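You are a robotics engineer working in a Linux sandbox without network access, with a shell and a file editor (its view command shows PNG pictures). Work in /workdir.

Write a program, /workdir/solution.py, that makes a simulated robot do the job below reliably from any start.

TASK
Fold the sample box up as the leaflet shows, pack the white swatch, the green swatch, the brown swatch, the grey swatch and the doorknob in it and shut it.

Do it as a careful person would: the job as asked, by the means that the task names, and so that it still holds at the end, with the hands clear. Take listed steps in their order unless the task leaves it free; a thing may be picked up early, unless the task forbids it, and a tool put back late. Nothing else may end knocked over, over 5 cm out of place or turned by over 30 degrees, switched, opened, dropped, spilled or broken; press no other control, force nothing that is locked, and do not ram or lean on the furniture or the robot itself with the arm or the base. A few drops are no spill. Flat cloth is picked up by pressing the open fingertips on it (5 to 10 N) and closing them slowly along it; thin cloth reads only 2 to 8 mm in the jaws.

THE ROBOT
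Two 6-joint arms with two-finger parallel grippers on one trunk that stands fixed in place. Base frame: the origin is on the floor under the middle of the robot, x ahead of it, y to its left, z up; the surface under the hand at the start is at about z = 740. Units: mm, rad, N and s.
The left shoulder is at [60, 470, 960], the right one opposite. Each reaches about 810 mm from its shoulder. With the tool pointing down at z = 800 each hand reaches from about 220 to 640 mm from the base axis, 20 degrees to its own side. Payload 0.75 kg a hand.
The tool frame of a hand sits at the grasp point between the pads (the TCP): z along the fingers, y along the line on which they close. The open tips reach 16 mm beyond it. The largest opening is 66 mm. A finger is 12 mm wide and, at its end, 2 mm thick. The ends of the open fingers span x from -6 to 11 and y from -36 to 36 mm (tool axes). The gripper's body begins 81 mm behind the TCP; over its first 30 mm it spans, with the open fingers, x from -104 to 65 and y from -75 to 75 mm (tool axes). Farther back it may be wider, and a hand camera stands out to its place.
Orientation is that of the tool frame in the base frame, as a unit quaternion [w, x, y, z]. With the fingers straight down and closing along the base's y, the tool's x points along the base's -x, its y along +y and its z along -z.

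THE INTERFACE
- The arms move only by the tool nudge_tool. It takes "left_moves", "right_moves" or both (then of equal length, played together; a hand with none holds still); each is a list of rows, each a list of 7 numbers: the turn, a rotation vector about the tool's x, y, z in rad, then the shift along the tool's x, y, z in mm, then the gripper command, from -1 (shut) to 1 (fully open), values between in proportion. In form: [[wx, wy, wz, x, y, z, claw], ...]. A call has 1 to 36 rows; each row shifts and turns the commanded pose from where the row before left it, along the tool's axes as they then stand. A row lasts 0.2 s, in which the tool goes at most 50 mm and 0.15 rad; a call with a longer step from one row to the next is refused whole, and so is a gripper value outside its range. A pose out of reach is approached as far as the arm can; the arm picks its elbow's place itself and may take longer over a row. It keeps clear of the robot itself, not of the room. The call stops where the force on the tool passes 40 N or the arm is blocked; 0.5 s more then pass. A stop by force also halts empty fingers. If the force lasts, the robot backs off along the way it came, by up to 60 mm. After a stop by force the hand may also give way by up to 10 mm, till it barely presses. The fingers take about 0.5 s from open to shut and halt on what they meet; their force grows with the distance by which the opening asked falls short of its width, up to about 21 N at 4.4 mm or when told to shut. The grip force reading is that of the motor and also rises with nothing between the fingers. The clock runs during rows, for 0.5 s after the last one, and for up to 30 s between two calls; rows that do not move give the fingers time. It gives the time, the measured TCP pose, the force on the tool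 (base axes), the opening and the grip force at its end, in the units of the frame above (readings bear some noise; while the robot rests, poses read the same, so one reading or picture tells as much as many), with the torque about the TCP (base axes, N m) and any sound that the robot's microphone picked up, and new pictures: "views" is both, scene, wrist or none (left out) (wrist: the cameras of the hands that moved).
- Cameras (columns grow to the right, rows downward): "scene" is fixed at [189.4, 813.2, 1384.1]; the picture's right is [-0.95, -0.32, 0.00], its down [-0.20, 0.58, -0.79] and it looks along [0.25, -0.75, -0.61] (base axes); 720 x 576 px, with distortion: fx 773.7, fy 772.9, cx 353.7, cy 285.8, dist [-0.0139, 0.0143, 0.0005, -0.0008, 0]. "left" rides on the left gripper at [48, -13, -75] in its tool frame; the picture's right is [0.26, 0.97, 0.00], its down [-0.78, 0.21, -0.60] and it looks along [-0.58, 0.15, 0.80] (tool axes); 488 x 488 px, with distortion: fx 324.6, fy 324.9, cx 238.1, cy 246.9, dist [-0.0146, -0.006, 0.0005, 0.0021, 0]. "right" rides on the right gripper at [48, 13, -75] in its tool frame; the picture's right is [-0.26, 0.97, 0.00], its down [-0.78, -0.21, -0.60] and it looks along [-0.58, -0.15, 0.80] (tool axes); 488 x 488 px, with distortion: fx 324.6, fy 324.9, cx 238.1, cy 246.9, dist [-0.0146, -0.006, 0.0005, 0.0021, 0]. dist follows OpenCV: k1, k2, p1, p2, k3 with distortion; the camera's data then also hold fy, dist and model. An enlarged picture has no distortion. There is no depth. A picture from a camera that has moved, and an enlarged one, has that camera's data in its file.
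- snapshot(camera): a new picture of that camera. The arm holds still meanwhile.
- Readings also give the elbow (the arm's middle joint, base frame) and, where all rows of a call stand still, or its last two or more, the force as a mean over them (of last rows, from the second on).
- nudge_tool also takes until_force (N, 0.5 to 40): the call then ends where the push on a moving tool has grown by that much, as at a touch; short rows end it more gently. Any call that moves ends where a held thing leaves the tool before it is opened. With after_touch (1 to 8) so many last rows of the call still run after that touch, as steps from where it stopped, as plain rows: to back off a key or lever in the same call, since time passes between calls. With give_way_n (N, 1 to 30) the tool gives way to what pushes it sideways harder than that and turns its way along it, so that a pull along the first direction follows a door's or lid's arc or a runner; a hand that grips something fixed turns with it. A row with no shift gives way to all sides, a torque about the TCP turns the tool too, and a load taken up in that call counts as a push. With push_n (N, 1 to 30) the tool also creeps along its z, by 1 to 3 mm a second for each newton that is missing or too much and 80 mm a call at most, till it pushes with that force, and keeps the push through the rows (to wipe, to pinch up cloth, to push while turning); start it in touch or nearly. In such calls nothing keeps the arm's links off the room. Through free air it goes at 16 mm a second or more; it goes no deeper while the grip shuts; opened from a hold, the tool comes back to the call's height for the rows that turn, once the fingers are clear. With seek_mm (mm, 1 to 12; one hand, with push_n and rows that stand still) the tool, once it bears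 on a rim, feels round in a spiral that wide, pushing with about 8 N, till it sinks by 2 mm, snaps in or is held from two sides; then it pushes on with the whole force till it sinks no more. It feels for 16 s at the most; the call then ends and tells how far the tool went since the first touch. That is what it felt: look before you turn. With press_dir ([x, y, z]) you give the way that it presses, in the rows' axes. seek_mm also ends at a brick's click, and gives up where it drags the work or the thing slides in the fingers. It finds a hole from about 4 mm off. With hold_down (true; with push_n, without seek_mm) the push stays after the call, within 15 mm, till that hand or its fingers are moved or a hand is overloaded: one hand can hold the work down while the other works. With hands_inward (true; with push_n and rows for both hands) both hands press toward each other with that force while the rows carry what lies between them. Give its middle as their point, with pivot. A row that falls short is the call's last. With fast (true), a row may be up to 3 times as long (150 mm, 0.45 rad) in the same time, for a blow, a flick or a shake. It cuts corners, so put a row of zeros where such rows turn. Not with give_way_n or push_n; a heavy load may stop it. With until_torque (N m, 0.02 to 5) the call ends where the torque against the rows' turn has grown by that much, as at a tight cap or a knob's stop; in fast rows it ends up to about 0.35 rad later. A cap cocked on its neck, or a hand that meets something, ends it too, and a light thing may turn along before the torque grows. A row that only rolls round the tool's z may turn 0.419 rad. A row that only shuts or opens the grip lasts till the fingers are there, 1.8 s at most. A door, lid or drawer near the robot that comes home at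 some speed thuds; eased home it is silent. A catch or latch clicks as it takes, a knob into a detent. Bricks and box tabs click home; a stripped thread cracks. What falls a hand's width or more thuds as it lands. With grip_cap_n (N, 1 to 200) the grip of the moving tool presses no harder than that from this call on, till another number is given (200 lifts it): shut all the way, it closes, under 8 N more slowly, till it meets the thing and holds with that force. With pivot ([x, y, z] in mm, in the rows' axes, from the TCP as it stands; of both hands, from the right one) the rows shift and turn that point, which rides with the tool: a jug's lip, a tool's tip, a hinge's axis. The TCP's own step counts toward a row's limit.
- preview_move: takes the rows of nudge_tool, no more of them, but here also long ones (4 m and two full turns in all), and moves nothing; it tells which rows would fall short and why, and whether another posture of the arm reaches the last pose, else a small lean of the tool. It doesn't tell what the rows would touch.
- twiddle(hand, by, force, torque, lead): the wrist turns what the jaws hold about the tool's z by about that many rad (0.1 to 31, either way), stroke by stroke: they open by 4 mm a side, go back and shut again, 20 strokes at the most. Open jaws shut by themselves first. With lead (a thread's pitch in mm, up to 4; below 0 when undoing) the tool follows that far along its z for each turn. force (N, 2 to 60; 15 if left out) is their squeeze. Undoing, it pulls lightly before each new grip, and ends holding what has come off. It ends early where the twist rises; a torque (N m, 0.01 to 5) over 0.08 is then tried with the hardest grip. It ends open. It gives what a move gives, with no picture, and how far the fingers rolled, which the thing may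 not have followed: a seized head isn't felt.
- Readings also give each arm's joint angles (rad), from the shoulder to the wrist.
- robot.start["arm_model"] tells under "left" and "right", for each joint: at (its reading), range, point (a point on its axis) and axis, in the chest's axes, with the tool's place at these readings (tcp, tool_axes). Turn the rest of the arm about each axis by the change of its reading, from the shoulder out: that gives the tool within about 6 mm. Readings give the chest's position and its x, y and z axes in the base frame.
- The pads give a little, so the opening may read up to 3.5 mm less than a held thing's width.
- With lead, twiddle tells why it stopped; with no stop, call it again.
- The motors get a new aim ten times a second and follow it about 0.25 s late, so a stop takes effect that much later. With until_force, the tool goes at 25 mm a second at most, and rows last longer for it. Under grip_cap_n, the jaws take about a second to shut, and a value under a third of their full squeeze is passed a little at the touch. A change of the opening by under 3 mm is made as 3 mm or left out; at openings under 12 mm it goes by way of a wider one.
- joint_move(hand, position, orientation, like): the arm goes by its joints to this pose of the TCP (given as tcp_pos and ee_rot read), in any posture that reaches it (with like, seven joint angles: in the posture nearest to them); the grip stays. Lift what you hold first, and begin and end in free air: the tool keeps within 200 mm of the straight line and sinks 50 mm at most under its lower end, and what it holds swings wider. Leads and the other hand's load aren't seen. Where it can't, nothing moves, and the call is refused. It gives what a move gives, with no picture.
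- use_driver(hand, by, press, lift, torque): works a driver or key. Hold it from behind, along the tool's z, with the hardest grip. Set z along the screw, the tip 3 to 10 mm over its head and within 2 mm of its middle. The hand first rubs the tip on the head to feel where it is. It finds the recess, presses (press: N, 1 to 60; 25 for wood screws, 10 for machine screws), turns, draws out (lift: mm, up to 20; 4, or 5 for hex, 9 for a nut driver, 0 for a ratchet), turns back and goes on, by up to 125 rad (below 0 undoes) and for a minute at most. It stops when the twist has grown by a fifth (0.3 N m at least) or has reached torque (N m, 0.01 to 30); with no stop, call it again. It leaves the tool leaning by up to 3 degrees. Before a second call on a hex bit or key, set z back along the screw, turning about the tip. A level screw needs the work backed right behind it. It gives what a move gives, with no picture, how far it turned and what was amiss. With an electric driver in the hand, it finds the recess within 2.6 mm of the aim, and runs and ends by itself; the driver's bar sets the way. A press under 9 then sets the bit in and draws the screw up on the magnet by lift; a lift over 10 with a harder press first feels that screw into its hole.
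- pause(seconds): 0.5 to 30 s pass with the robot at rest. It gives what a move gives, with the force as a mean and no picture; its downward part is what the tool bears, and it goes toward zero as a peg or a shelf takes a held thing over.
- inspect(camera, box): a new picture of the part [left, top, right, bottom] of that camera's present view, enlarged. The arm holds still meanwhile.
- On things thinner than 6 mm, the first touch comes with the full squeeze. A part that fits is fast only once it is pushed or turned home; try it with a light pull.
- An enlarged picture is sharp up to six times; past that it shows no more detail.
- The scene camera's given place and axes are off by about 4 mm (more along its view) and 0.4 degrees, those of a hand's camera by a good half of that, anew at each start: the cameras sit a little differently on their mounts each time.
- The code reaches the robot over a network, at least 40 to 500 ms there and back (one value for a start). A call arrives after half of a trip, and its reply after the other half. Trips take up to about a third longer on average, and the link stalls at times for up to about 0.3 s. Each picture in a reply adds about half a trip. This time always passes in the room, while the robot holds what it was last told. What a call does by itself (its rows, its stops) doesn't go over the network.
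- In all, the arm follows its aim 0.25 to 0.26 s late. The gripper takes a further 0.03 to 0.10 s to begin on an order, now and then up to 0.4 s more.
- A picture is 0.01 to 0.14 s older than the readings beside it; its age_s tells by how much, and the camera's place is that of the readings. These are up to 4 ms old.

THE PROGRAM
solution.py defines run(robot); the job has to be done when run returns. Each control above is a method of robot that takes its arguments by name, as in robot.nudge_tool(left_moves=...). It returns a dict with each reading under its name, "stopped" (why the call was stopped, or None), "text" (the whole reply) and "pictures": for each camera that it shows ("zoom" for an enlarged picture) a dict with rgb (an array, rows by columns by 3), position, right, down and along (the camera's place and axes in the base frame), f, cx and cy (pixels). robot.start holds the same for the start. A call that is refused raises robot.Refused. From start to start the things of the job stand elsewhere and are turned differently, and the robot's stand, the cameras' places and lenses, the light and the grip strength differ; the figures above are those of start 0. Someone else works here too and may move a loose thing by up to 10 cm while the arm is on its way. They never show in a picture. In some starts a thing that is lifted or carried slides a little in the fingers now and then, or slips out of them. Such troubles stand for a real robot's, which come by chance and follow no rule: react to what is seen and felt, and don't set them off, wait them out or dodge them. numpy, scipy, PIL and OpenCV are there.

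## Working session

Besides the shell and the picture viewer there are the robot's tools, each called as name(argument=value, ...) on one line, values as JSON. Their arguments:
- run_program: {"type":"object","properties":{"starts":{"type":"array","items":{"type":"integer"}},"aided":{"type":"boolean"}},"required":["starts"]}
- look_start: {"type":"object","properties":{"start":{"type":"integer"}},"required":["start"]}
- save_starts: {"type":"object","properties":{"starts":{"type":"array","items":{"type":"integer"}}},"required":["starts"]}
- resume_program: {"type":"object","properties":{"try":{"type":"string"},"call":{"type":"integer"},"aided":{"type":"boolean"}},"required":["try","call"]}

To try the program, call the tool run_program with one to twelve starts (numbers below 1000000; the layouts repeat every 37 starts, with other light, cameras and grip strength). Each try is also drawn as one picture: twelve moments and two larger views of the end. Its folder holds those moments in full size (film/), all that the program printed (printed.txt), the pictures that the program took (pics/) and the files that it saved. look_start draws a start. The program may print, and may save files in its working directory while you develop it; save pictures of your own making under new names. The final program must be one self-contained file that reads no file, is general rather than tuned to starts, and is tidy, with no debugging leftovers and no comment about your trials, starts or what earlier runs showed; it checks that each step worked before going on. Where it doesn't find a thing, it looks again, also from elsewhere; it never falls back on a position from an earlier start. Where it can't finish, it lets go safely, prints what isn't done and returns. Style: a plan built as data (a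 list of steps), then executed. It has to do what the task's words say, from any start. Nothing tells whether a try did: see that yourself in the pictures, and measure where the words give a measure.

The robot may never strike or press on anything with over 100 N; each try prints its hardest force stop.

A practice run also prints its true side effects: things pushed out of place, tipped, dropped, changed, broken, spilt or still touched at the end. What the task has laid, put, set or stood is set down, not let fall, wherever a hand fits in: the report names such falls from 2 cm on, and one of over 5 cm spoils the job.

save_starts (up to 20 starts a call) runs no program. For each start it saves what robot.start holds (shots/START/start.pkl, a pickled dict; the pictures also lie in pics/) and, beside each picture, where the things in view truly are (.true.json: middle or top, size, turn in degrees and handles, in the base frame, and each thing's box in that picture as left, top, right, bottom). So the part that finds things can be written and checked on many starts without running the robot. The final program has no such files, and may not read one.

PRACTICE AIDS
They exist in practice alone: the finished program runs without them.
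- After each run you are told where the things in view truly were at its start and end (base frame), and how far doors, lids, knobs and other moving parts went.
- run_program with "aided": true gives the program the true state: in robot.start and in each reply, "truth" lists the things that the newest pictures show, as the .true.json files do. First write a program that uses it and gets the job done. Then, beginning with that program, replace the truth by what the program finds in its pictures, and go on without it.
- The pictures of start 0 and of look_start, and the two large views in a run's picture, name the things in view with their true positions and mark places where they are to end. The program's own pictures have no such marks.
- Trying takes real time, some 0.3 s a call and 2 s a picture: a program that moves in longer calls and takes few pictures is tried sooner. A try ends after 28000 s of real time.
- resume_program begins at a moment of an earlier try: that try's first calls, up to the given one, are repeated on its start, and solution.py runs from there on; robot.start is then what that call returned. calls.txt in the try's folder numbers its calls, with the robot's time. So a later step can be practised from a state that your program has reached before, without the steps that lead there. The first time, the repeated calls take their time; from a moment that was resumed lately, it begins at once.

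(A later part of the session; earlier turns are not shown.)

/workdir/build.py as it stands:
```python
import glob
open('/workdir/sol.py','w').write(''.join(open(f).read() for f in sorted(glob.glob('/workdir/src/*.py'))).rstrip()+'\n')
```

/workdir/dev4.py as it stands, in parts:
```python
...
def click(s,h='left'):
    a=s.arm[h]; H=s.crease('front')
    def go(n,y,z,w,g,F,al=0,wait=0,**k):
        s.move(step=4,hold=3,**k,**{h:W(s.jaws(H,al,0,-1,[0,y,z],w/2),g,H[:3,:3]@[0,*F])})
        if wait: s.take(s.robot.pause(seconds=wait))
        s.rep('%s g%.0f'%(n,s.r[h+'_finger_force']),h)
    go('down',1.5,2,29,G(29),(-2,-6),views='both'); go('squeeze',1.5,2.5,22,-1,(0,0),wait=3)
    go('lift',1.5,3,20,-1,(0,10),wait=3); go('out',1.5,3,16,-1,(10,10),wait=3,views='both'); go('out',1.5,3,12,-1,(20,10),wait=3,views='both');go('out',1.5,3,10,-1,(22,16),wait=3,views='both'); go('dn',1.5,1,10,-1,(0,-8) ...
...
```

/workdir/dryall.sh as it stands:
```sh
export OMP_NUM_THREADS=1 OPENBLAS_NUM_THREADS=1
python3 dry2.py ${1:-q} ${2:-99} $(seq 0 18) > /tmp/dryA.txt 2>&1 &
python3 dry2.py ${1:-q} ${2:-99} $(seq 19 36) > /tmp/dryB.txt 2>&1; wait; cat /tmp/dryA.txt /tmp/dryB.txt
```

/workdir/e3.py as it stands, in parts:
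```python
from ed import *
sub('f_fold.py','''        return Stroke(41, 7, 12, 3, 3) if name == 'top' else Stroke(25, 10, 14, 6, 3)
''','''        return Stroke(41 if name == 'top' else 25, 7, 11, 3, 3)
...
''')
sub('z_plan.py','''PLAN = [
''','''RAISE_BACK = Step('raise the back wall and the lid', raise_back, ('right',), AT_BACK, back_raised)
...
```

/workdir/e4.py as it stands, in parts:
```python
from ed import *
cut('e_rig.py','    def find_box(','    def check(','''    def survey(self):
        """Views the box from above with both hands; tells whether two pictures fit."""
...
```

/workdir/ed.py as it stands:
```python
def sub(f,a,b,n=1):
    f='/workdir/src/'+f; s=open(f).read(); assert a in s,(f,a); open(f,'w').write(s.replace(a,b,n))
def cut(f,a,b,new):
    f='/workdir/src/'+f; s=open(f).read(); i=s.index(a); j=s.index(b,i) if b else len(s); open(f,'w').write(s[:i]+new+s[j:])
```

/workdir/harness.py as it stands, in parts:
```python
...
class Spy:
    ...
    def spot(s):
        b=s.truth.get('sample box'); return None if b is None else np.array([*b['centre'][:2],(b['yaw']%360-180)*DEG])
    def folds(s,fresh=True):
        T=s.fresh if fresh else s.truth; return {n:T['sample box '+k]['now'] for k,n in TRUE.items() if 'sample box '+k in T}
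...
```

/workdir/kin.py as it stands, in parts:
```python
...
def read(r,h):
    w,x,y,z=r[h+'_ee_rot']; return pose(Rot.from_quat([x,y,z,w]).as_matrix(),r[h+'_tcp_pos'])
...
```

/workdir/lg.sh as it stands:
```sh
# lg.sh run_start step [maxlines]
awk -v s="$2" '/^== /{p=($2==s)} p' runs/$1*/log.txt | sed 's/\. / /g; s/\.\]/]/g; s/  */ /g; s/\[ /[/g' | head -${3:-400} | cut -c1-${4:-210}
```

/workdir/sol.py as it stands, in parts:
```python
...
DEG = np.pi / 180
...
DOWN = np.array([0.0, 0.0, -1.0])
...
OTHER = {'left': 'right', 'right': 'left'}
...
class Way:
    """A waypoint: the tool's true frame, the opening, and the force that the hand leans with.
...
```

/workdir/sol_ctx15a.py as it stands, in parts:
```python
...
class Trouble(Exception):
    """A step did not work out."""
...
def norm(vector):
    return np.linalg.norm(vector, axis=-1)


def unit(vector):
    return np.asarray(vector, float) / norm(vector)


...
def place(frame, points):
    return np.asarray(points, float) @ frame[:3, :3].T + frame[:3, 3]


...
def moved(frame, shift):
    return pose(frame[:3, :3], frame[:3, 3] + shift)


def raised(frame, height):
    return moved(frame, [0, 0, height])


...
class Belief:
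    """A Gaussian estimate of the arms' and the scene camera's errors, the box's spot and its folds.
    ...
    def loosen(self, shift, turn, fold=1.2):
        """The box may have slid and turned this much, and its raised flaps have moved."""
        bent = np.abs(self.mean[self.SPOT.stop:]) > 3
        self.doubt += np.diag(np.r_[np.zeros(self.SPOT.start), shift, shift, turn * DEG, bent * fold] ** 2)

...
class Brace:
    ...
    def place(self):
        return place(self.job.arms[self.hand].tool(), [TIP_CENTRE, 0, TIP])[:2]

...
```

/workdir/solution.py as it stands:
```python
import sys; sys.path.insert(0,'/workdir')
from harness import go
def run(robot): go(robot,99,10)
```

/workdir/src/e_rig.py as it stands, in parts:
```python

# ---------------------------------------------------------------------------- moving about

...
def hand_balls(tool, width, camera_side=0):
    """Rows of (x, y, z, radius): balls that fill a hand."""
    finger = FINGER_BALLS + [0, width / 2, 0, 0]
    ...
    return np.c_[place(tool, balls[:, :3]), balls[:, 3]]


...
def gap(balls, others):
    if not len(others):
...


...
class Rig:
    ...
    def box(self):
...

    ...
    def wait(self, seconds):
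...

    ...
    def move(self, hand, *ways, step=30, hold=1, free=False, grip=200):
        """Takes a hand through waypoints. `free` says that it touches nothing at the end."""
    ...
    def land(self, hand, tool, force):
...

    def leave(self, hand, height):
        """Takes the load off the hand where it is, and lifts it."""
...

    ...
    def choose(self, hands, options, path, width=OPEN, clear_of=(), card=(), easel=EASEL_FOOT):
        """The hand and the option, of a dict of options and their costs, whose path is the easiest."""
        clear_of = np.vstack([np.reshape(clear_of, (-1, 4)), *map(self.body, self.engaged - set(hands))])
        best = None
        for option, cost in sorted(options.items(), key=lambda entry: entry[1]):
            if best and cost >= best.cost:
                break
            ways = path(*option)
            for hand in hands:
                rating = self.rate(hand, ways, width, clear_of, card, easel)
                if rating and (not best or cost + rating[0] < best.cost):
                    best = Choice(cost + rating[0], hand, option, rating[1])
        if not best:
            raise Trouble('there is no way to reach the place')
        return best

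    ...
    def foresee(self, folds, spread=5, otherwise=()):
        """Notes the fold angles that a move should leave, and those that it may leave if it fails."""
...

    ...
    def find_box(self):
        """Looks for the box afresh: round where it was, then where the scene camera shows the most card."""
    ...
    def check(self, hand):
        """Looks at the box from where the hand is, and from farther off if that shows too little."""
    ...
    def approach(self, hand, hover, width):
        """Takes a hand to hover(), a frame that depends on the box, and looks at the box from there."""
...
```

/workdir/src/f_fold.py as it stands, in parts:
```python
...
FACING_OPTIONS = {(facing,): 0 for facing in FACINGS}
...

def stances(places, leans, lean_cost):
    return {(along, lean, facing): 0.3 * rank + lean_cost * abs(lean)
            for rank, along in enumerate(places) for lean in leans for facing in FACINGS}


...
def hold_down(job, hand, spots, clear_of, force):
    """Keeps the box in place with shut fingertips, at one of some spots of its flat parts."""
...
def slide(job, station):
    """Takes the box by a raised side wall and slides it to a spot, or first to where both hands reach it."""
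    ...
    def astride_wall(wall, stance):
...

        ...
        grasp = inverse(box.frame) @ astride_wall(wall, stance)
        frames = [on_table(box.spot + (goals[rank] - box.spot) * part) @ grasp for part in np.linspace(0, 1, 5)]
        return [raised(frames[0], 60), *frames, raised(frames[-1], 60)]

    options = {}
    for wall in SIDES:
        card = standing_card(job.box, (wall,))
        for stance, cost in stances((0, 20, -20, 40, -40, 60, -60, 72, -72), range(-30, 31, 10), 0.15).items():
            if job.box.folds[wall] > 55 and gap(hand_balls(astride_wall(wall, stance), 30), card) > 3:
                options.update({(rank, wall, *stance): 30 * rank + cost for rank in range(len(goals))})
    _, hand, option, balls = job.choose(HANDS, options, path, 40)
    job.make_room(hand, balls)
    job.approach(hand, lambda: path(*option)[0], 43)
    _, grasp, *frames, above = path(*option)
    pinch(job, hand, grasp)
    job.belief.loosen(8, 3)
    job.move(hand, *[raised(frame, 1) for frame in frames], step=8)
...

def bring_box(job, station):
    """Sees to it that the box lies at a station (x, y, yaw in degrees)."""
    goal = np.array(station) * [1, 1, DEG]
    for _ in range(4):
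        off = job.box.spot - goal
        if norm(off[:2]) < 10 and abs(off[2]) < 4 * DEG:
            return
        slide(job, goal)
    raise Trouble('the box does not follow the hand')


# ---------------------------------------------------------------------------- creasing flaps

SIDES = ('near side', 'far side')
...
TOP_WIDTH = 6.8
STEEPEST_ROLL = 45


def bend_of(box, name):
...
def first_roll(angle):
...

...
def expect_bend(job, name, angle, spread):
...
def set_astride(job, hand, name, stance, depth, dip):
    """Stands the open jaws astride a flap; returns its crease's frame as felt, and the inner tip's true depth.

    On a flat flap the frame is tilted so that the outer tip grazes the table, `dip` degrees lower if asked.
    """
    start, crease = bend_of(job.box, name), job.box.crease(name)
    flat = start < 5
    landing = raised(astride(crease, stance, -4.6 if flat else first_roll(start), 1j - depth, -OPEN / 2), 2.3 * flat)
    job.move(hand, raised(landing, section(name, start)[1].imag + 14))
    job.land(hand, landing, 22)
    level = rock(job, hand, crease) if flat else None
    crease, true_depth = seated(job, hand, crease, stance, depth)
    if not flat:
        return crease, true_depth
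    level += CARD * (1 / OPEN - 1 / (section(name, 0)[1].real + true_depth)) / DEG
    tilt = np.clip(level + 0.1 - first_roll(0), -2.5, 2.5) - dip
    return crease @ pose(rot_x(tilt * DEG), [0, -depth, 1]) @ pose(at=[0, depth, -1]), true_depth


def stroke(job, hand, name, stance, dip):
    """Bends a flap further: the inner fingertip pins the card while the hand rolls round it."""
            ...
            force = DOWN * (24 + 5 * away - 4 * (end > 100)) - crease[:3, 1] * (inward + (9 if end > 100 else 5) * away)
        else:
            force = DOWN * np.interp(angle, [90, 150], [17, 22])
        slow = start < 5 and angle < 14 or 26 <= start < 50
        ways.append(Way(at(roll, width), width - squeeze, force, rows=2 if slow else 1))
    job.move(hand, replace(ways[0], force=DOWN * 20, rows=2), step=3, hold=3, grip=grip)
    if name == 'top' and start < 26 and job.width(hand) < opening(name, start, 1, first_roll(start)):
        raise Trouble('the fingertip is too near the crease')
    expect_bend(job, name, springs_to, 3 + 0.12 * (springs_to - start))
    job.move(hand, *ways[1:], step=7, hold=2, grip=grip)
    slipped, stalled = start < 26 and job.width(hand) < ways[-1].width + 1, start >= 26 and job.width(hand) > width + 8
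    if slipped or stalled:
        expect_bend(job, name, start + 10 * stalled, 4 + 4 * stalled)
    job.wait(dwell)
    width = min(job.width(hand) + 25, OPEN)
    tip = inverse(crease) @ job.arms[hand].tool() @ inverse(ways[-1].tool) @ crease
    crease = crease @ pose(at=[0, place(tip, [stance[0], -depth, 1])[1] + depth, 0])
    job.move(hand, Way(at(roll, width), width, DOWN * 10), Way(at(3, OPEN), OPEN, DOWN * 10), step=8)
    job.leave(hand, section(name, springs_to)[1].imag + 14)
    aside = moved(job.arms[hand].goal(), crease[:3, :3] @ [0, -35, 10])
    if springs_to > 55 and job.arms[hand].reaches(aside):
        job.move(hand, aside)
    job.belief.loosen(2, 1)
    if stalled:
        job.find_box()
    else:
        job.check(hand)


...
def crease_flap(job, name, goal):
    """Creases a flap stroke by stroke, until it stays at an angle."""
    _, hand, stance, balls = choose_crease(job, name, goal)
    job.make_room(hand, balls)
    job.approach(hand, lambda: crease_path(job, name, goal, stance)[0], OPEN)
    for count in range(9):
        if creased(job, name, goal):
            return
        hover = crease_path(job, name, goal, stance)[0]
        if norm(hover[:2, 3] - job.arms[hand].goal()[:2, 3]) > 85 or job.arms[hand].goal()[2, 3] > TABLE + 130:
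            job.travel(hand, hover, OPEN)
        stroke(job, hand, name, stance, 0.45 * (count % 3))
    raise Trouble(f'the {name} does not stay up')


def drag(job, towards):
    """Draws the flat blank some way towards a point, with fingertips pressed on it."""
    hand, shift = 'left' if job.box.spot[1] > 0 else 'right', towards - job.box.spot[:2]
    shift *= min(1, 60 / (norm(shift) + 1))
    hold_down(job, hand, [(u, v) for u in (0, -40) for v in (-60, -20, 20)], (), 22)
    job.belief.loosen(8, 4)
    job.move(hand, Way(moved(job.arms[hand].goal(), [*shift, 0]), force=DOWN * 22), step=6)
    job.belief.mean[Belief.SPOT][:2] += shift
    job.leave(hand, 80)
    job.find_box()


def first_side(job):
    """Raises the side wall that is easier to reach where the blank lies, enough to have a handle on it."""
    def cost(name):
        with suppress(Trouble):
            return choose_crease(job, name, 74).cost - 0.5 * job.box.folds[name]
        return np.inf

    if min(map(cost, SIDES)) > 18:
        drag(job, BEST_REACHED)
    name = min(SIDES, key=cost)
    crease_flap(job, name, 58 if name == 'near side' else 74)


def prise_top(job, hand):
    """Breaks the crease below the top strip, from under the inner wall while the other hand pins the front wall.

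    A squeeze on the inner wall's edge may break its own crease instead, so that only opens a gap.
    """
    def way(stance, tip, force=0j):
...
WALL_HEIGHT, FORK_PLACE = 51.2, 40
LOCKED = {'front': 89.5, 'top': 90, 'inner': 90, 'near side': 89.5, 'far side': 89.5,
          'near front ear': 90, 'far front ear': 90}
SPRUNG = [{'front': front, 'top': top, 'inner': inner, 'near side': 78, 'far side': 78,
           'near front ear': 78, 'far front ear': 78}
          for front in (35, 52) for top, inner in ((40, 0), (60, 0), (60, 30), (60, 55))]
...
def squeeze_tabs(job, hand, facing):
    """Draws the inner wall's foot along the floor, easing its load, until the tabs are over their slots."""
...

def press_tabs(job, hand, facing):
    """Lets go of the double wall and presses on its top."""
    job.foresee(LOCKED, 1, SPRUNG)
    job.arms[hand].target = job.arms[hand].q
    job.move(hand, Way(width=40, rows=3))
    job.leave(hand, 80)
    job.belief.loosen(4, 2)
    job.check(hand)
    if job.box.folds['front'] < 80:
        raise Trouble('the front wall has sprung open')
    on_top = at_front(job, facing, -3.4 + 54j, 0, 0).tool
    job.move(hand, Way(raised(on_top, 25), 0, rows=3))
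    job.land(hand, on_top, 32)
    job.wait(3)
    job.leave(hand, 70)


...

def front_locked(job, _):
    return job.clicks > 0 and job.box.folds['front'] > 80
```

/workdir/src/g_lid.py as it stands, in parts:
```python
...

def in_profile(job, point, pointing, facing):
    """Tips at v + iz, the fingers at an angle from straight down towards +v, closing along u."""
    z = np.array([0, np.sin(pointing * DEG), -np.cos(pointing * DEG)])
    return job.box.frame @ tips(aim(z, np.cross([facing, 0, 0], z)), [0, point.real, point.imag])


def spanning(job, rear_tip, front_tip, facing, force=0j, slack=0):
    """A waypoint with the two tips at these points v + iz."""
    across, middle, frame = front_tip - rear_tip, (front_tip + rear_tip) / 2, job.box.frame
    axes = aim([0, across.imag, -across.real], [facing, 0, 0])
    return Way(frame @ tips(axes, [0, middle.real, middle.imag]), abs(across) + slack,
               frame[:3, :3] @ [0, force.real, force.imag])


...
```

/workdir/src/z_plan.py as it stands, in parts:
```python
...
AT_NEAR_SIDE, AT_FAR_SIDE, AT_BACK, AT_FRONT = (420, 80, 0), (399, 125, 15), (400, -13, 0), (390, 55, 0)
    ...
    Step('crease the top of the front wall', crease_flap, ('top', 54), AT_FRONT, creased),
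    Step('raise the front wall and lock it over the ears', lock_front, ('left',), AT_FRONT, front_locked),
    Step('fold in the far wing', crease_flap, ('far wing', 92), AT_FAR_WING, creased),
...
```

```bash
cd /workdir; for d in runs/076* runs/078*; do awk '/^== 15/{p=1} /^== 16/{if(p){print "   END", $0; exit}} p&&/heard/{getline; printf "%s", substr($0,1,42)} p&&/land:10(18|21)<press_tabs|press:1014<land:1021 l/{match($0,/tip\[[^]]*\]/); t=substr($0,RSTART,RLENGTH)} p&&/leave:1028<press_tabs:185[34]|leave:1028<press_tabs:182[0-9]/{printf " %s", t}' $d/log.txt | sed -E 's/== 16.*F=/F=/; s/  +/ /g' | cut -c1-150; done; bash lg.sh 078_start140 15 200 150 | grep -v "land:\|press:" | sed -E 's/ (nBE|fBE)=[0-9]+//g' | head -48
```

```text
 press:1014<land:1019 l c429 tip[39. 90. tip[39. 90. 56.] END F=90 T=82 I=97
 press:1014<land:1019 l c419 tip[40. 90. tip[40. 90. 55.] END F=90 T=81 I=98
 press:1014<land:1019 l c456 tip[40. 88. tip[40. 88. 55.] END F=89 T=85 I=94
 land:1018<press_tabs:1819 l c384 tip[40 tip[39. 88. 55.] END F=89 T=91 I=88
 land:1017<press_tabs:1819 l c381 tip[43 tip[40. 85. 54.] END F=90 T=94 I=85
 press:1014<land:1019 l c377 tip[39. 88. tip[39. 87. 54.] END F=90 T=93 I=86
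 press:1014<land:1019 l c363 tip[40. 88. tip[40. 87. 55.] END F=89 T=90 I=89
 press:1014<land:1019 l c450 tip[40. 85. tip[41. 85. 55.] END F=90 T=94 I=86
 press:1014<land:1019 l c403 tip[39. 87. tip[40. 87. 55.] END F=89 T=89 I=90
 press:1014<land:1019 l c403 tip[40. 90. tip[40. 89. 55.] END F=90 T=85 I=94
 press_tabs:1811<lock_front:1829 l c370 tip[40. 87. 54.] END F=89 T=91 I=88
 press:1014<land:1019 l c399 tip[40. 88. tip[40. 87. 55.] END F=89 T=91 I=88
 press:1014<land:1019 l c386 tip[41. 83. tip[36. 78. 39.] END F=90 T=84 I=95
 press:1014<land:1019 l c408 tip[39. 88. tip[39. 88. 55.] END F=89 T=88 I=91
 tip[38. 94. 53.] press_tabs:1844<lock_front:1862 l c445 tip[40. 88. 55.] END F=90 T=82 I=98
 press:1014<land:1019 l c405 tip[39. 86. tip[39. 86. 55.] END F=90 T=93 I=87
 press:1014<land:1019 l c425 tip[39. 88. tip[39. 88. 55.] END F=90 T=84 I=95
 squeeze:1823<squeeze_tabs:1835 l c410 t tip[41. 89. 55.] END F=89 T=90 I=89
 press:1014<land:1019 l c397 tip[39. 87. tip[39. 87. 55.] END F=89 T=91 I=88
 squeeze:1823<squeeze_tabs:1828 l c472 t tip[41. 86. 56.] END F=89 T=89 I=90
 let_go:1245<carry_out:2343 r c424 tip[ END F=90 T=80 I=99
 press:1014<land:1019 l c429 tip[42. 85. tip[42. 85. 55.] END F=89 T=91 I=89
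== 15 raise the front wall and lock it over the ears t764 c357 box(397,58,1,t0) nS=76 fS=76 nFE=77 fFE=68 T=60
 choice roll_over:1780<lock_front:1859 l (-1,) c0
 choice roll_over:1781<lock_front:1859 l (-1,) c0
 choice __init__:1657<roll_over:1783 r (15, 20, 30, -1) c19
 steer:1108<travel:1114 r c358 tip[100 -16 82] e[-3 -0 -2] w65.7 f[-11 -13 2] 
 see#79 r ok n33 w0 [-0.7 -1.9 -0.1] fFE 63/68~3
 hold:1670<roll_over:1784 r c364 tip[94 -17 12] e[2 -1 -0] w48.4 f[12 10 11] box(397,57,1,t0) nS=76 fS=85 nFE=77 fFE=68 T=60 
 steer:1108<travel:1114 l c366 tip[-28 179 72] e[2 -0 2] w43.1 f[7 -3 -5] 
 see#80 l ok n30 w0 [-1.8 -2.1 -0.7] fFE 63/68~3
 pinch:1290<lift_front:1733 l c368 tip[-28 158 30] e[2 -0 -1] w43.1 f[-5 3 3] box(397,57,1,t0) nS=76 fS=86 nFE=77 fFE=68 T=60 
 pinch:1291<lift_front:1733 l c369 tip[-30 158 30] e[-0 -0 -0] w1.9 f[8 -3 -1] 
 lift_front:1735<roll_over:1786 l c370 tip[-32 92 72] e[-2 5 -4] w1.9 f[-10 16 0] box(395,55,2,t0) nS=75 fS=85 nFE=80 fFE=85 F=62 T=66 
 wait 5 c371 w1.9 48.7 box(395,55,2,t0) nS=75 fS=85 nFE=80 fFE=86 F=63 T=66
 lift_front:1738<roll_over:1786 l c372 tip[-30 118 141] e[-0 1 -1] w42.8 f[1 0 -5] box(395,55,2,t0) nS=75 fS=85 nFE=77 fFE=78 F=34 T=59 
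 see#81 l ok n35 w3 [-2.4 -1.1 -1 ] fFE 63/78~3
 hold:1670<roll_over:1787 r c374 tip[96 -15 12] e[1 -2 -1] w48.7 f[6 -1 24] box(395,55,2,t0) nS=75 fS=85 nFE=77 fFE=78 F=33 T=59 
 steer:1108<travel:1114 l c375 tip[39 153 104] e[-1 1 1] w66.0 f[2 -0 3] 
 see#82 l ok n48 w0 [-3.4 -3.3 -0.8] fFE 63/78~3
 stand_front:1750<roll_over:1788 l c377 tip[40 115 35] e[0 -1 -0] w66.0 f[-6 4 4] 
 stand_front:1752<roll_over:1788 l c378 tip[41 89 66] e[1 6 -6] w66.3 f[-9 13 2] box(395,55,2,t0) nS=73 fS=85 nFE=83 fFE=87 F=71 T=50 
 stand_front:1754<roll_over:1788 l c379 tip[41 88 66] e[1 12 -7] w66.3 f[-15 22 4] box(395,55,2,t0) nS=73 fS=85 nFE=83 fFE=87 F=72 T=49 
 wait 2 c380 w66.3 48.7 box(395,54,2,t0) nS=73 fS=85 nFE=83 fFE=87 F=72 T=48
 stand_front:1754<roll_over:1788 l c381 tip[41 87 66] e[1 12 -7] w66.3 f[-12 22 0] box(396,54,2,t0) nS=73 fS=85 nFE=83 fFE=87 F=73 T=48 
 wait 2 c382 w66.3 48.7 box(396,53,2,t0) nS=73 fS=85 nFE=83 fFE=87 F=73 T=48
 stand_front:1754<roll_over:1788 l c383 tip[41 87 66] e[1 12 -6] w66.7 f[-13 23 -1] box(396,53,2,t0) nS=73 fS=85 nFE=84 fFE=87 F=73 T=47
 wait 2 c384 w66.7 48.7 box(396,52,2,t0) nS=73 fS=85 nFE=84 fFE=87 F=74 T=47
 stand_front:1754<roll_over:1788 l c385 tip[41 86 67] e[1 11 -6] w66.7 f[-14 23 2] box(397,52,2,t0) nS=73 fS=85 nFE=84 fFE=87 F=74 T=46 
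 wait 2 c386 w66.7 48.7 box(397,51,2,t0) nS=73 fS=85 nFE=84 fFE=87 F=74 T=46
 stand_front:1754<roll_over:1788 l c387 tip[40 86 67] e[0 11 -6] w66.7 f[-15 27 4] box(397,50,2,t0) nS=73 fS=85 nFE=84 fFE=87 F=74 T=46 
 wait 2 c388 w66.7 48.7 box(398,50,2,t0) nS=73 fS=85 nFE=84 fFE=88 F=75 T=45
!!! Trying to raise the front wall and lock it over the ears: the front wall does not come upright stand_front:1762<roll_over:1788<lock_front:1859<car
 let_go:1245<carry_out:2343 l c389 tip[40 89 66] e[0 3 -1] w66.0 f[-5 6 8] box(398,50,2,t0) nS=73 fS=85 nFE=82 fFE=87 F=70 T=50 
 let_go:1246<carry_out:2343 l c390 tip[40 135 100] e[0 -2 0] w66.0 f[6 -2 -6] box(398,50,2,t0) nS=73 fS=85 nFE=77 fFE=81 F=42 T=54 
 let_go:1248<carry_out:2343 l c391 tip[43 134 158] e[3 -3 -2] w66.0 f[-1 -1 -5] 
 let_go:1245<carry_out:2343 r c392 tip[99 -13 17] e[3 -0 5] w65.7 f[5 4 -6] box(393,50,2,t0) nS=73 fS=76 nFE=77 fFE=77 F=42 T=54 
 let_go:1246<carry_out:2343 r c393 tip[82 -41 63] e[-2 2 1] w65.7 f[10 11 -5] box(393,49,2,t0) fS=76 nFE=77 fFE=77 F=41 T=54 
 let_go:1248<carry_out:2343 r c394 tip[83 -42 124] e[-1 0 2] w65.7 f[-1 -0 -6] box(393,49,2,t0) nS=73 fS=76 nFE=77 fFE=77 F=41 T=54 
 steer:1108<travel:1114 l c395 tip[-101 330 223] e[1 -1 -1] w66.0 f[7 -2 1] box(393,49,2,t0) nS=73 fS=76 fFE=77 F=41 T=54 
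 steer:1108<travel:1114 r c396 tip[-118 -421 224] e[-1 -0 -1] w65.7 f[6 4 2] box(393,49,2,t0) nS=73 nFE=77 fFE=77 F=41 T=54 
 see#83 s ok n86 w0 [0.5 4.2 -0.4] nS 69/73~2 nFE 99/77~6 fFE 90/77~6 F 83/41~4 T 73/54~6 I 3/0~4
 choice view:1167<survey:1187 l (10, 0, 320) c0
 steer:1108<travel:1114 l c398 tip[-9 89 252] e[-2 2 2] w66.0 f[-8 9 -3] box(393,49,2,t0) nS=73 fS=76 nFE=77 fFE=77 F=41 T=54 
 see#84 l ok n108 w2 GUESS [-2.6 0.6 -0.3] F 49/41~2 T 42/54~4
 choice view:1167<survey:1187 r (20, 0, 320) c1
 steer:1108<travel:1114 r c400 tip[-32 -173 245] e[-0 2 1] w65.7 f[-8 -10 -4] 
 see#85 r ok n122 w0 [-1.9 -1.8 -0.2] fBE 93/91~3 F 47/41~1 T 43/54~4
 choice roll_over:1781<lock_front:1859 l (-1,) c0
 choice __init__:1657<roll_over:1783 r (25, 35, 20, -1) c5
```

```bash
cd /workdir; bash lg.sh 078_start140 15 200 150 | grep -v "land:\|press:" | sed -E 's/ (nBE|fBE)=[0-9]+//g; s/box\([^)]*\)//' | sed -n 49,88p | cut -c1-135; echo; bash lg.sh 078_start140 13 200 150 | grep -v "land:\|press:" | sed -E 's/ (nBE|fBE)=[0-9]+//g' | grep "stroke\|!!\|prise_top:" | cut -c1-140; bash lg.sh 078_start140 14 200 150 | grep "stroke\|==\|slide" | cut -c1-140
```

```text
 steer:1108<travel:1114 r c402 tip[101 -31 88] e[0 -0 0] w65.7 f[-9 -12 2]  nS=73 fS=76 fFE=77 F=41 T=54 
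 see#86 r ok n36 w0 [-1.3 -1.9 0.1] fBE 94/91~3 F 47/41~2 T 43/54~4
 hold:1670<roll_over:1784 r c408 tip[97 -32 16] e[2 -1 -0] w52.7 f[9 11 11]  nS=73 fS=86 fFE=81 F=40 T=54 
 hold:1670<roll_over:1787 r c409 tip[97 -32 15] e[3 -1 -0] w52.4 f[9 7 24]  nS=73 fS=86 fFE=82 F=40 T=54 
 steer:1108<travel:1114 l c410 tip[41 147 112] e[1 -1 -1] w66.0 f[6 -3 -4]  nS=73 fS=86 nFE=77 fFE=82 F=40 T=54 
 see#87 l ok n60 w0 [-5.2 0.8 0.1] fS 83/86~2 fBE 94/91~3 F 44/40~2 T 47/54~4
 stand_front:1750<roll_over:1788 l c412 tip[42 113 46] e[2 -1 1] w66.0 f[-5 4 5]  nS=73 fS=87 nFE=77 F=40 T=54 
 stand_front:1752<roll_over:1788 l c413 tip[40 78 77] e[-0 -5 5] w66.0 f[-6 7 3]  nS=72 fS=87 nFE=96 F=84 T=54 
 stand_front:1754<roll_over:1788 l c414 tip[42 73 78] e[2 -2 5] w66.0 f[-9 11 3]  nS=73 fS=87 nFE=106 F=91 T=53 
 wait 2 c415 w66.0 52.1 
 wait 3 c416 w66.0 52.1  nS=73 fS=87 nFE=106 F=91 T=53
 follow:1768<roll_over:1789 l c417 tip[38 72 51] e[-2 -3 -2] w45.9 f[-4 6 5]  nS=79 fS=87 nFE=114 F=90 T=70 I=3 
 hold:1670<roll_over:1790 r c418 tip[99 -35 15] e[2 -1 0] w51.8 f[6 4 22]  nS=79 fS=88 nFE=114 F=90 T=70 I=3 
 wait 3 c419 w45.9 51.8  nS=79 fS=88 nFE=114 F=90 T=71 I=3
 release:1677<roll_over:1792 r c420 tip[103 -36 18] e[-1 -3 0] w65.7 f[-0 -1 8]  nS=80 fS=88 nFE=115 F=90 T=72 I=3 
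 leave:1028<release:1678 r c421 tip[102 -35 99] e[-1 1 1] w66.0 f[-0 -2 -5]  nS=80 fS=88 nFE=115 F=90 T=72 I=3 
 choice __init__:1657<roll_over:1794 r (6, -35, 0, 1) c1
 steer:1108<travel:1114 r c422 tip[-106 -36 75] e[-1 -1 -2] w66.0 f[2 2 2]  nS=80 fS=88 nFE=114 F=90 T=73 I=3 
 see#88 r ok n20 w0 [1.9 1.3 0.2] nS 77/80~2 nFE 100/114~5 nBE 95/91~6 fBE 94/91~4 F 86/90~5
 hold:1670<roll_over:1797 r c428 tip[-93 -37 4] e[-3 -0 0] w38.8 f[-8 -14 22]  nS=92 fS=88 nFE=90 F=89 T=74 I=3 
 ! stop: stopped in row 13 (left hand): the held thing left the tool; the commanded pose is now the measured one
 follow:1768<roll_over:1798 l c431 tip[39 76 21] e[-1 -3 4] w27.0 f[-9 9 8]  nS=92 fS=90 nFE=90 F=90 T=98 I=53 
 release:1677<roll_over:1800 r c432 tip[-103 -35 5] e[1 1 0] w66.0 f[5 11 7]  nS=92 fS=90 nFE=90 F=90 T=98 I=54 
 leave:1028<release:1678 r c433 tip[-104 -35 84] e[-1 1 -2] w66.0 f[-1 -1 -6]  nS=91 fS=90 nFE=90 F=90 T=98 I=54 
 choice hold_down:1308<lock_front:1860 r (3, 40, 20, -150) c9
 steer:1108<travel:1114 r c434 tip[21 -22 74] e[1 -2 -2] w0.0 f[8 8 -6]  nS=91 fS=90 nFE=90 F=90 T=98 I=54 
 see#89 r ok n31 w2 [-0.2 -3.8 0.3] nBE 98/91~6 fBE 94/91~4 I 50/54~2
 squeeze_tabs:1819<lock_front:1861 l c440 tip[42 80 8] e[2 1 1] w28.5 f[-8 10 9]  nS=91 fS=90 nFE=90 F=90 T=98 I=59 
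 squeeze:1823<squeeze_tabs:1828 l c441 tip[42 89 8] e[2 7 0] w8.4 f[0 2 -5]  nS=88 fS=88 nFE=90 F=90 T=71 I=109 
 wait 3 c442 w8.1 0.0  nS=88 fS=88 nFE=90 F=90 T=71 I=109
 squeeze:1823<squeeze_tabs:1833 l c443 tip[39 91 8] e[-1 3 0] w8.1 f[9 -19 -9]  nS=88 fS=88 nFE=90 F=90 T=71 I=109 
 wait 2 c444 w8.1 0.0 
 squeeze:1823<squeeze_tabs:1835 l c445 tip[38 91 8] e[-2 3 2] w8.1 f[-9 2 27]  nS=88 fS=88 nFE=90 F=90 T=73 I=107 
 ! stop: stopped in row 2 (left hand): the force on the tool passed its limit at 41 N (the readings are from after the 
 press_tabs:1844<lock_front:1862 l c447 tip[38 95 5] e[0 -3 0] w16.1 f[-2 2 1]  nS=89 fS=89 nFE=90 F=90 T=78 I=101 
!!! Trying to raise the front wall and lock it over the ears: the left hand met something hard move:1004<press_tabs:1844<lock_front:186
 let_go:1245<carry_out:2343 l c448 tip[39 90 6] e[1 -4 2] w36.0 f[-2 2 -4]  nS=89 fS=89 nFE=90 F=90 T=79 I=100 
 let_go:1246<carry_out:2343 l c449 tip[41 89 70] e[3 -5 5] w36.0 f[-0 -0 -5] 
 let_go:1248<carry_out:2343 l c450 tip[42 90 132] e[3 -4 7] w36.0 f[0 0 -6] 
 let_go:1245<carry_out:2343 r c451 tip[20 -18 7] e[1 1 2] w0.0 f[-1 -3 -3]  nS=89 fS=89 nFE=90 F=90 T=80 I=100 

 set_astride:1456<stroke:1473 l c284 tip[-15 171 17] e[-0 1 2] w66.0 f[2 -1 4] box(401,-10,0,t0) nS=77 fS=76 nFE=77 fFE=77 
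 stroke:1488<crease_flap:1538 l c290 tip[-15 171 3] e[0 2 -0] w56.7 f[-2 2 12] box(401,-9,0,t0) nS=77 fS=76 nFE=77 fFE=77 
!!! Trying to prise up the inner wall: the fingertip is too near the crease stroke:1490<crease_flap:1538<prise_top:1581<carry_out:2338 c290
 set_astride:1456<stroke:1473 l c303 tip[-16 171 14] e[-1 1 -1] w65.7 f[0 -2 3] 
 stroke:1488<crease_flap:1538 l c309 tip[-13 169 3] e[-0 -0 -0] w60.5 f[-3 2 16] 
 stroke:1492<crease_flap:1538 l c310 tip[-13 162 20] e[0 -1 -0] w58.0 f[-7 13 23] box(401,-10,0,t0) nS=77 fS=76 nFE=77 fFE=77 T=26 I=15 
 stroke:1500<crease_flap:1538 l c312 tip[-13 171 6] e[-0 1 0] w66.0 f[6 -5 2] box(401,-10,0,t0) nS=77 fS=76 nFE=77 fFE=77 T=9 
 leave:1028<stroke:1501 l c313 tip[-13 171 29] e[0 0 -0] w66.0 f[1 -2 -6] box(401,-9,1,t0) nS=77 fS=76 nFE=77 fFE=77 T=9 
 choice prise_top:1584<carry_out:2338 l (-25, 0, 1) c0
 choice hold_down:1308<prise_top:1586 r (0, 40, 20, 90) c18
 prise_top:1593<carry_out:2338 l c328 tip[-23 133 51] e[2 1 1] w50.5 f[-2 10 3] box(401,-11,1,t0) nS=77 fS=76 nFE=77 fFE=77 T=72 I=11 
 prise_top:1596<carry_out:2338 l c330 tip[-25 202 117] e[0 1 -0] w49.9 f[2 -0 -5] box(401,-11,1,t0) nS=77 fS=76 nFE=77 fFE=77 T=41 
 leave:1028<prise_top:1597 r c331 tip[4 124 87] e[3 3 5] w0.0 f[1 0 -5] 
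== 14 crease the top of the front wall t703 c332 box(401,-11,1,t0) nS=77 fS=76 nFE=77 fFE=77 nBE=91 fBE=91 T=41
 choice slide:1334<bring_box:1353 l (0, 'far side', -72, -30, -1) c13
 pinch:1290<slide:1338 l c337 tip[110 69 23] e[-2 1 -4] w43.1 f[-15 9 4] box(401,-11,1,t0) fS=76 nFE=77 fFE=68 fBE=91 T=41 
 pinch:1291<slide:1338 l c338 tip[114 65 30] e[2 -2 3] w1.9 f[8 -5 0] box(402,-11,0,t0) fS=77 nFE=77 fFE=57 fBE=91 T=41 
 slide:1340<bring_box:1353 l c339 tip[108 137 30] e[4 0 2] w1.9 f[14 -8 -0] box(395,61,0,t0) nS=76 fS=77 nFE=77 fFE=57 fBE=91 T=41 
 slide:1342<bring_box:1353 l c340 tip[116 67 88] e[3 -1 1] w33.5 f[-1 0 -6] box(395,61,0,t0) fS=76 nFE=77 fFE=62 fBE=91 T=41 
 set_astride:1456<stroke:1473 l c346 tip[-15 159 53] e[-0 1 -0] w66.0 f[-6 6 2] 
 stroke:1488<crease_flap:1538 l c351 tip[-15 155 6] e[0 -1 0] w57.4 f[-3 3 13] box(395,61,0,t0) nS=76 fS=76 nFE=77 fFE=62 nBE=91 fBE=91 T=42
 stroke:1492<crease_flap:1538 l c352 tip[-15 133 13] e[1 -3 -2] w22.6 f[-9 12 20] box(395,61,0,t0) nS=76 fS=76 nFE=77 fFE=68 nBE=91 fBE=91 T
 stroke:1500<crease_flap:1538 l c354 tip[-15 156 6] e[0 -0 0] w66.0 f[7 -6 -1] box(398,58,1,t0) nS=76 fS=76 nFE=77 fFE=68 nBE=91 fBE=91 T=60
 leave:1028<stroke:1501 l c355 tip[-15 156 67] e[-0 0 2] w66.0 f[-1 1 -6] box(397,58,1,t0) nS=76 fS=76 nFE=77 fFE=68 nBE=91 fBE=91 T=60 
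 stroke:1504<crease_flap:1538 l c356 tip[-16 121 75] e[-1 0 -0] w66.0 f[-6 8 1] 
```

```bash
cd /workdir; bash lg.sh 078_start136 17 100 150 | grep -B5 -A1 "met something" | cut -c1-150;  bash lg.sh 078_start124 22 12 150 | cut -c1-170; grep -h "choice\|drag\|see#" <(bash lg.sh 078_start115 6 30 150) | head -14
```

```text
 press:1014<land:1019 r c516 tip[-110 -250 5] e[0 -0 -0] w65.7 f[0 1 12] 
 press:1014<land:1021 r c517 tip[-110 -250 5] e[-0 0 -0] w65.7 f[-1 -0 21] 
 stroke:1488<crease_flap:1538 r c518 tip[-108 -250 5] e[-0 -0 0] w60.1 f[-2 -2 15] 
 ! stop: stopped in row 23 (right hand): the force on the tool passed its limit at 40 N (the readings are from after th
 stroke:1492<crease_flap:1538 r c520 tip[-94 -248 16] e[1 0 1] w29.6 f[6 3 3] box(447,52,4,t0) nS=90 nFE=90 nBE=91 F=89 T=92 I=87 nW=78 
!!! Trying to fold in the near wing: the right hand met something hard move:1004<stroke:1492<crease_flap:1538<carry_out:2338 c520
 let_go:1245<carry_out:2343 l c521 tip[-114 -1 79] e[-1 1 -4] w52.8 f[2 -3 2] 
== 22 pack the brown swatch t1383 c640 box(403,-7,1,t0) nS=89 fS=89 nFE=90 fFE=90 nBE=91 fBE=90 F=90 T=84 I=95 B=33 nW=96 fW=94 LF=68
 carry brown swatch left (0, -20, -10, 0) [352 -51 270]
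 steer:1108<travel:1114 l c641 tip[250 427 120] e[-4 5 -6] w66.0 f[-17 4 0] box(403,-7,1,t0) nS=89 nBE=91 fBE=90 B=33 nW=96 fW=94 LF=68 brown(697,458,
 confirm#115 l brown s0.08 d[-9.3 -5.2] y-1
 carry:2148<pack:2246 l c643 tip[271 444 60] e[-1 -2 -1] w66.0 f[-19 3 2] brown(697,458,749 y86.0 t0)
 confirm#116 l brown s0.13 d[2.1 -7.1] y-3
 carry:2152<pack:2246 l c644 tip[271 444 60] e[-1 -2 -1] w66.0 f[-19 3 2] brown(697,458,749 y86.0 t0)
!!! Trying to pack the brown swatch: the left arm cannot follow its path schedule:393<move:983<carry:2152<pack:2246<carry_out:2338 c644
 let_go:1245<carry_out:2343 l c645 tip[271 443 60] e[0 -1 -1] w66.0 f[-16 4 1] brown(697,458,749 y86.0 t0)
 let_go:1246<carry_out:2343 l c646 tip[260 425 117] e[1 0 1] w66.0 f[3 -0 -5] brown(697,458,749 y86.0 t0)
 let_go:1248<carry_out:2343 l c647 tip[260 424 173] e[1 -0 -3] w66.0 f[-3 1 0] brown(697,458,749 y86.0 t0)
 steer:1108<travel:1114 l c648 tip[-117 385 226] e[2 -0 1] w66.0 f[7 -2 2] box(403,-7,1,t0) nS=89 fS=89 nBE=91 fBE=90 B=33 nW=96 fW=94 LF=68 brown(697
 choice choose_crease:1524<cost:1558 r (-72, -30, -1) c24
 choice hold_down:1308<drag:1546 l (2, 10, -20, 0) c1
 see#33 l none n7 w0 [5.5 5.9 -0.2] 
 drag:1548<first_side:1562 l c80 tip[-45 16 5] e[10 17 0] w0.0 f[13 -4 12] box(446,83,-21,t0) 
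 leave:1028<drag:1550 l c81 tip[10 38 86] e[0 1 1] w0.0 f[-1 -0 -6] 
 see#34 s ok n97 w0 [5.1 6.4 0.1] 
 choice view:1167<survey:1187 l (20, 0, 320) c1
 see#35 l ok n73 w0 [4.8 5.7 0 ] 
 choice view:1167<survey:1187 r (20, 0, 320) c1
 see#36 r ok n128 w0 [5.5 6.7 0.2] 
 choice choose_crease:1524<cost:1558 r (-72, -24, -1) c21
 choice choose_crease:1524<cost:1558 r (60, 30, 1) c26
 choice choose_crease:1524<crease_flap:1529 l (60, 12, -1) c16
 see#37 l ok n44 w0 [5.2 6.5 -0.2] 
```

```bash
cd /workdir; grep -n "class Trouble" -A3 src/a_geometry.py; sed -n 1,25p src/a_geometry.py; cat > e5.py <<'E'
from ed import *
sub('e_rig.py',"raise Trouble('there is no way to reach the place')","raise NoWay('there is no way to reach the place')")
sub('f_fold.py',"gap(hand_balls(astride_wall(wall, stance), 30), card) > 3","gap(hand_balls(astride_wall(wall, stance), 43), card) > 3")
cut('f_fold.py','def drag(','def first_side(','')
cut('f_fold.py','def bring_box(','# ------------------------------------------------------------------'+'---------- creasing','''def drag(job, towards):
    """Draws the box some way towards a point, with fingertips pressed on its floor."""
    hand, off = 'left' if job.box.spot[1] > 0 else 'right', towards - job.box.spot[:2]
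    direction = unit(np.r_[off, 0])
    shift = direction * min(norm(off), 60)
    hold_down(job, hand, [(u, v) for u in (0, -40) for v in (-60, -20, 20)], (), 18)
    job.belief.loosen(8, 4)
    job.move(hand, Way(moved(job.arms[hand].goal(), shift), force=DOWN * 18 + direction * 12), step=6)
    job.belief.mean[Belief.SPOT][:2] += shift[:2]
    job.leave(hand, 80)
    job.find_box()


def bring_box(job, station):
    """Sees to it that the box lies at a station (x, y, yaw in degrees), or near it if no wall can be gripped."""
    goal = np.array(station) * [1, 1, DEG]
    for _ in range(4):
        off = job.box.spot - goal
        if norm(off[:2]) < 10 and abs(off[2]) < 4 * DEG:
            return
        try:
            slide(job, goal)
        except NoWay:
            if norm(off[:2]) < 20:
                return
            drag(job, goal[:2])
    raise Trouble('the box does not follow the hand')


''')
sub('f_fold.py','''    On a flat flap the frame is tilted so that the outer tip grazes the table, `dip` degrees lower if asked.
''','''    On a flat flap the frame is tilted so that the outer tip bears on the table, by `dip` degrees.
''')
sub('f_fold.py',"tilt = np.clip(level + 0.1 - first_roll(0), -2.5, 2.5) - dip","tilt = np.clip(level - first_roll(0), -2.5, 2.5) - dip")
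sub('f_fold.py',"stroke(job, hand, name, stance, 0.45 * (count % 3))","stroke(job, hand, name, stance, DIPS[count % len(DIPS)] - 0.8 * (name == 'top'))")
sub('f_fold.py',"STEEPEST_ROLL = 45\n","STEEPEST_ROLL = 45\nDIPS = (0.35, 0.8, 1.2, -0.1)\n")
sub('f_fold.py',"expect_bend(job, name, springs_to, 3 + 0.12 * (springs_to - start))","expect_bend(job, name, springs_to, 3.5)")
sub('f_fold.py',"    job.belief.loosen(2, 1)\n    if stalled","    job.belief.loosen(5 if end > 100 else 3, 1)\n    if stalled")
sub('f_fold.py',"    if min(map(cost, SIDES)) > 18:\n","    if min(map(cost, SIDES)) > 20:\n")
cut('f_fold.py','def press_tabs(','def front_locked(','''def release_front(job, hand):
    """Takes the load off the double wall and lets go of it."""
    job.foresee(LOCKED, 1, SPRUNG)
    job.arms[hand].target = job.arms[hand].q
    job.move(hand, Way(rows=2), Way(width=40, rows=3))
    job.leave(hand, 80)
    job.belief.loosen(4, 2)
    job.check(hand)
    job.leave(OTHER[hand], 80)
    if job.box.folds['front'] < 80:
        raise Trouble('the front wall has sprung open')


def press_top(job, hand):
    """Presses the double wall down, with the fingertips across its top."""
    def path(facing):
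        tool = in_profile(job, 85.5 + 54j, 0, facing)
        return [raised(tool, 45), tool]

    option = job.choose([hand], FACING_OPTIONS, path, 0).option
    job.approach(hand, lambda: path(*option)[0], 0)
    job.land(hand, path(*option)[1], 28)
    job.wait(3)
    job.leave(hand, 70)
    job.check(hand)


def lock_front(job, hand):
    """Rolls the front wall over the ears, and works its tabs into their slots until they click."""
    if not front_locked(job):
        facing = (roll_over if job.box.folds['front'] < 80 else straddle_front)(job, hand)
        hold_down(job, OTHER[hand], [(FORK_PLACE + u, v) for u, v in ((0, 20), (0, 0), (0, -20), (-20, -20))], (), 32)
        squeeze_tabs(job, hand, facing)
        release_front(job, hand)
    press_top(job, hand)
    if not front_locked(job):
        raise Trouble('the tabs have not clicked home')


''')
sub('f_fold.py','def front_locked(job, _):','def front_locked(job):')
sub('z_plan.py',"('left',), AT_FRONT, front_locked),","('left',), AT_FRONT),")
# in_profile belongs with the other hand frames
s=open('src/g_lid.py').read(); i,j=s.index('def in_profile('),s.index('def spanning('); f=s[i:j]; open('src/g_lid.py','w').write(s[:i]+s[j:])
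sub('f_fold.py','def stances(',f+'def stances(')
E
python3 e5.py; grep -n "front_locked\|press_tabs" src/*.py dry2.py harness.py
```

```text
27:class Trouble(Exception):
28-    """A step did not work out."""
29-
30-
"""Folds the sample box, packs the four swatches and the doorknob in it and shuts it.

The job is the list PLAN at the end of this file. Every step looks at the box before it acts and
checks its result; a step that fails lets go, finds the box again and is repeated.

Box frame: origin under the middle of the floor, u away from the robot, v towards the front wall.
Lengths are in mm, forces in N, fold angles and leans in degrees, joint angles in rad.
"""
import itertools
import re
from collections import namedtuple
from contextlib import suppress
from dataclasses import dataclass, replace

import cv2
import numpy as np
from scipy.spatial.distance import cdist
from scipy.spatial.transform import Rotation

DEG = np.pi / 180
TABLE = 740.0
DOWN = np.array([0.0, 0.0, -1.0])
HANDS = ('left', 'right')
OTHER = {'left': 'right', 'right': 'left'}

src/f_fold.py:633:    if not front_locked(job):
src/f_fold.py:639:    if not front_locked(job):
src/f_fold.py:643:def front_locked(job):
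```

```bash
cd /workdir; cat > e6.py <<'E'
from ed import *
sub('a_geometry.py','''    """A step did not work out."""
''','''    """A step did not work out."""


class NoWay(Trouble):
    """No hand can get at a place."""
''')
E
python3 e6.py; python3 build.py; bash dryall.sh q | grep -v total; grep -c total /tmp/dry[AB].txt; python3 dry2.py v 99 31 | cut -c1-200
```

```text
6 pack the doorknob 27s cpu0.2 {'room': -26, 'thing': 7} r (20, -30, 0, 0) -> [400. -58. 330.]
/tmp/dryA.txt:19
/tmp/dryB.txt:18
31 see that the green swatch is 23s cpu0.3 {} l (0, 0, 0, 0) -> [390. 400.   0.]
31 see that the doorknob is out 19s cpu0.2 {} r (0, 0, 0, 0) -> [ 405. -445.    0.]
31 raise the first side wall 97s cpu0.5 {} l(60, 0, -1) c22; l(-60, 0, -1) c7; l(60, 0, -1) c22; l(-60, 0, -1) c7; l(-60, 0, -1) c7
31 raise the near side wall 110s cpu0.2 {} l(0, 'far side', -72, -20, 1) c6; l(72, 0, -1) c5
31 turn in the far front ear 50s cpu0.2 {} l(0, 'near side', 0, 0, 1) c0; l(1, 0) c0; r(0, 10, -40, 0) c1
31 turn in the near front ear 34s cpu0.1 {'room': 16} l(1, 0) c4; r(0, 10, -40, 0) c1
31 turn in the far back ear 55s cpu0.2 {} l(0, 'near side', 0, 0, 1) c0; r(1, 0) c5; l(0, 10, -40, 0) c1
31 turn in the near back ear 36s cpu0.1 {} r(-1, 0) c0; l(0, 10, -20, 0) c1
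31 prise up the inner wall 76s cpu0.4 {'arm': 15} l(-15, 0, 1) c1; l(-25, 0, 1) c0; r(0, 40, 20, 90) c17
31 crease the top of the front  53s cpu0.3 {'room': 16} l(0, 'near side', 0, 0, 1) c5; l(-15, 0, 1) c2
31 raise the front wall and loc 136s cpu0.5 {} l(-1,) c0; l(-1,) c0; r(6, 20, 30, -1) c11; r(6, -35, 0, 1) c1; r(3, 40, 20, -150) c8; l(1,) c0
31 fold in the far wing 108s cpu0.2 {} l(0, 'near side', 0, 0, 1) c0; r(250, 0, 1) c0
31 fold in the near wing 111s cpu0.2 {} l(0, 'near side', 0, 0, 1) c0; r(-250, 0, 1) c0
31 fold in the tuck flap 83s cpu0.2 {} r(0, 0, -1) c0
31 raise the back wall and the  58s cpu0.2 {} l(0, 'near side', 0, 0, 1) c0; l(1,) c0; r(1, 45) c4
31 pack the white swatch 26s cpu0.4 {} l (0, -10, 0, 0) -> [446.  17.   0.]
31 pack the green swatch 25s cpu0.3 {} l (0, 0, 0, 0) -> [354.  17.   0.]
31 pack the brown swatch 32s cpu0.3 {} l (0, -20, 0, 0) -> [348. -54. 270.]
31 pack the grey swatch 28s cpu0.2 {'room': 7} r (0, -20, 0, 0) -> [452. -54.  90.]
31 pack the doorknob 27s cpu0.1 {'thing': 17} r (0, 0, 0, 0) -> [400. -58.   0.]
31 shut the lid 82s cpu0.3 {'arm': 6} l(1,) c0; r(-1,) c0; l(-1,) c17
31 total 1269 s, cpu 5
```

```bash
cd /workdir; for d in runs/076* runs/078*; do bash lg.sh ${d:5} 14 3 | grep "choice slide" | cut -c35-; done | sort | uniq -c | sort -rn | head -30; cat > e7.py <<'E'
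from ed import *
sub('f_fold.py','''            if job.box.folds[wall] > 55 and gap(hand_balls(astride_wall(wall, stance), 43), card) > 3:
                options.update({(rank, wall, *stance): 30 * rank + cost for rank in range(len(goals))})
''','''            free = gap(hand_balls(astride_wall(wall, stance), 43), card)
            if job.box.folds[wall] > 55 and free > 3:
                cost += 2 * max(12 - free, 0)
                options.update({(rank, wall, *stance): 30 * rank + cost for rank in range(len(goals))})
''')
E
python3 e7.py; python3 build.py; bash dryall.sh v 16 > /tmp/dv.txt; grep -c total /tmp/dv.txt; grep FAIL /tmp/dv.txt; grep "crease the top" /tmp/dv.txt | grep -o "[lr]([01], '[^)]*) c[0-9]*" | sort | uniq -c
```

```text
      7 l (0, 'near side', 0, 0, 1) c9
      2 l (0, 'near side', 0, 0, 1) c8
      2 l (0, 'near side', 0, 0, 1) c10
      2 l (0, 'far side', -60, -30, 1) c13
      2 l (0, 'far side', -60, -30, 1) c12
      1 r (0, 'near side', 0, 0, -1) c11
      1 r (0, 'near side', 0, 0, -1) c10
      1 l (0, 'near side', 0, 0, 1) c7
      1 l (0, 'near side', 0, 0, 1) c6
      1 l (0, 'near side', 0, 0, 1) c11
      1 l (0, 'far side', -72, -30, -1) c14
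      1 l (0, 'far side', -72, -30, -1) c13
37
     37 l(0, 'near side', 0, 0, 1) c5
```

```bash
cd /workdir; cp sol.py solution.py; cp sol.py sol_ctx15b.py; awk 'length>120{print FILENAME": "FNR": "length}' solution.py; python3 -m pyflakes solution.py 2>&1 | head; wc -l solution.py
```

```text
solution.py: 1709: 121
solution.py: 2113: 121
python3.13: No module named pyflakes
2379 solution.py
```

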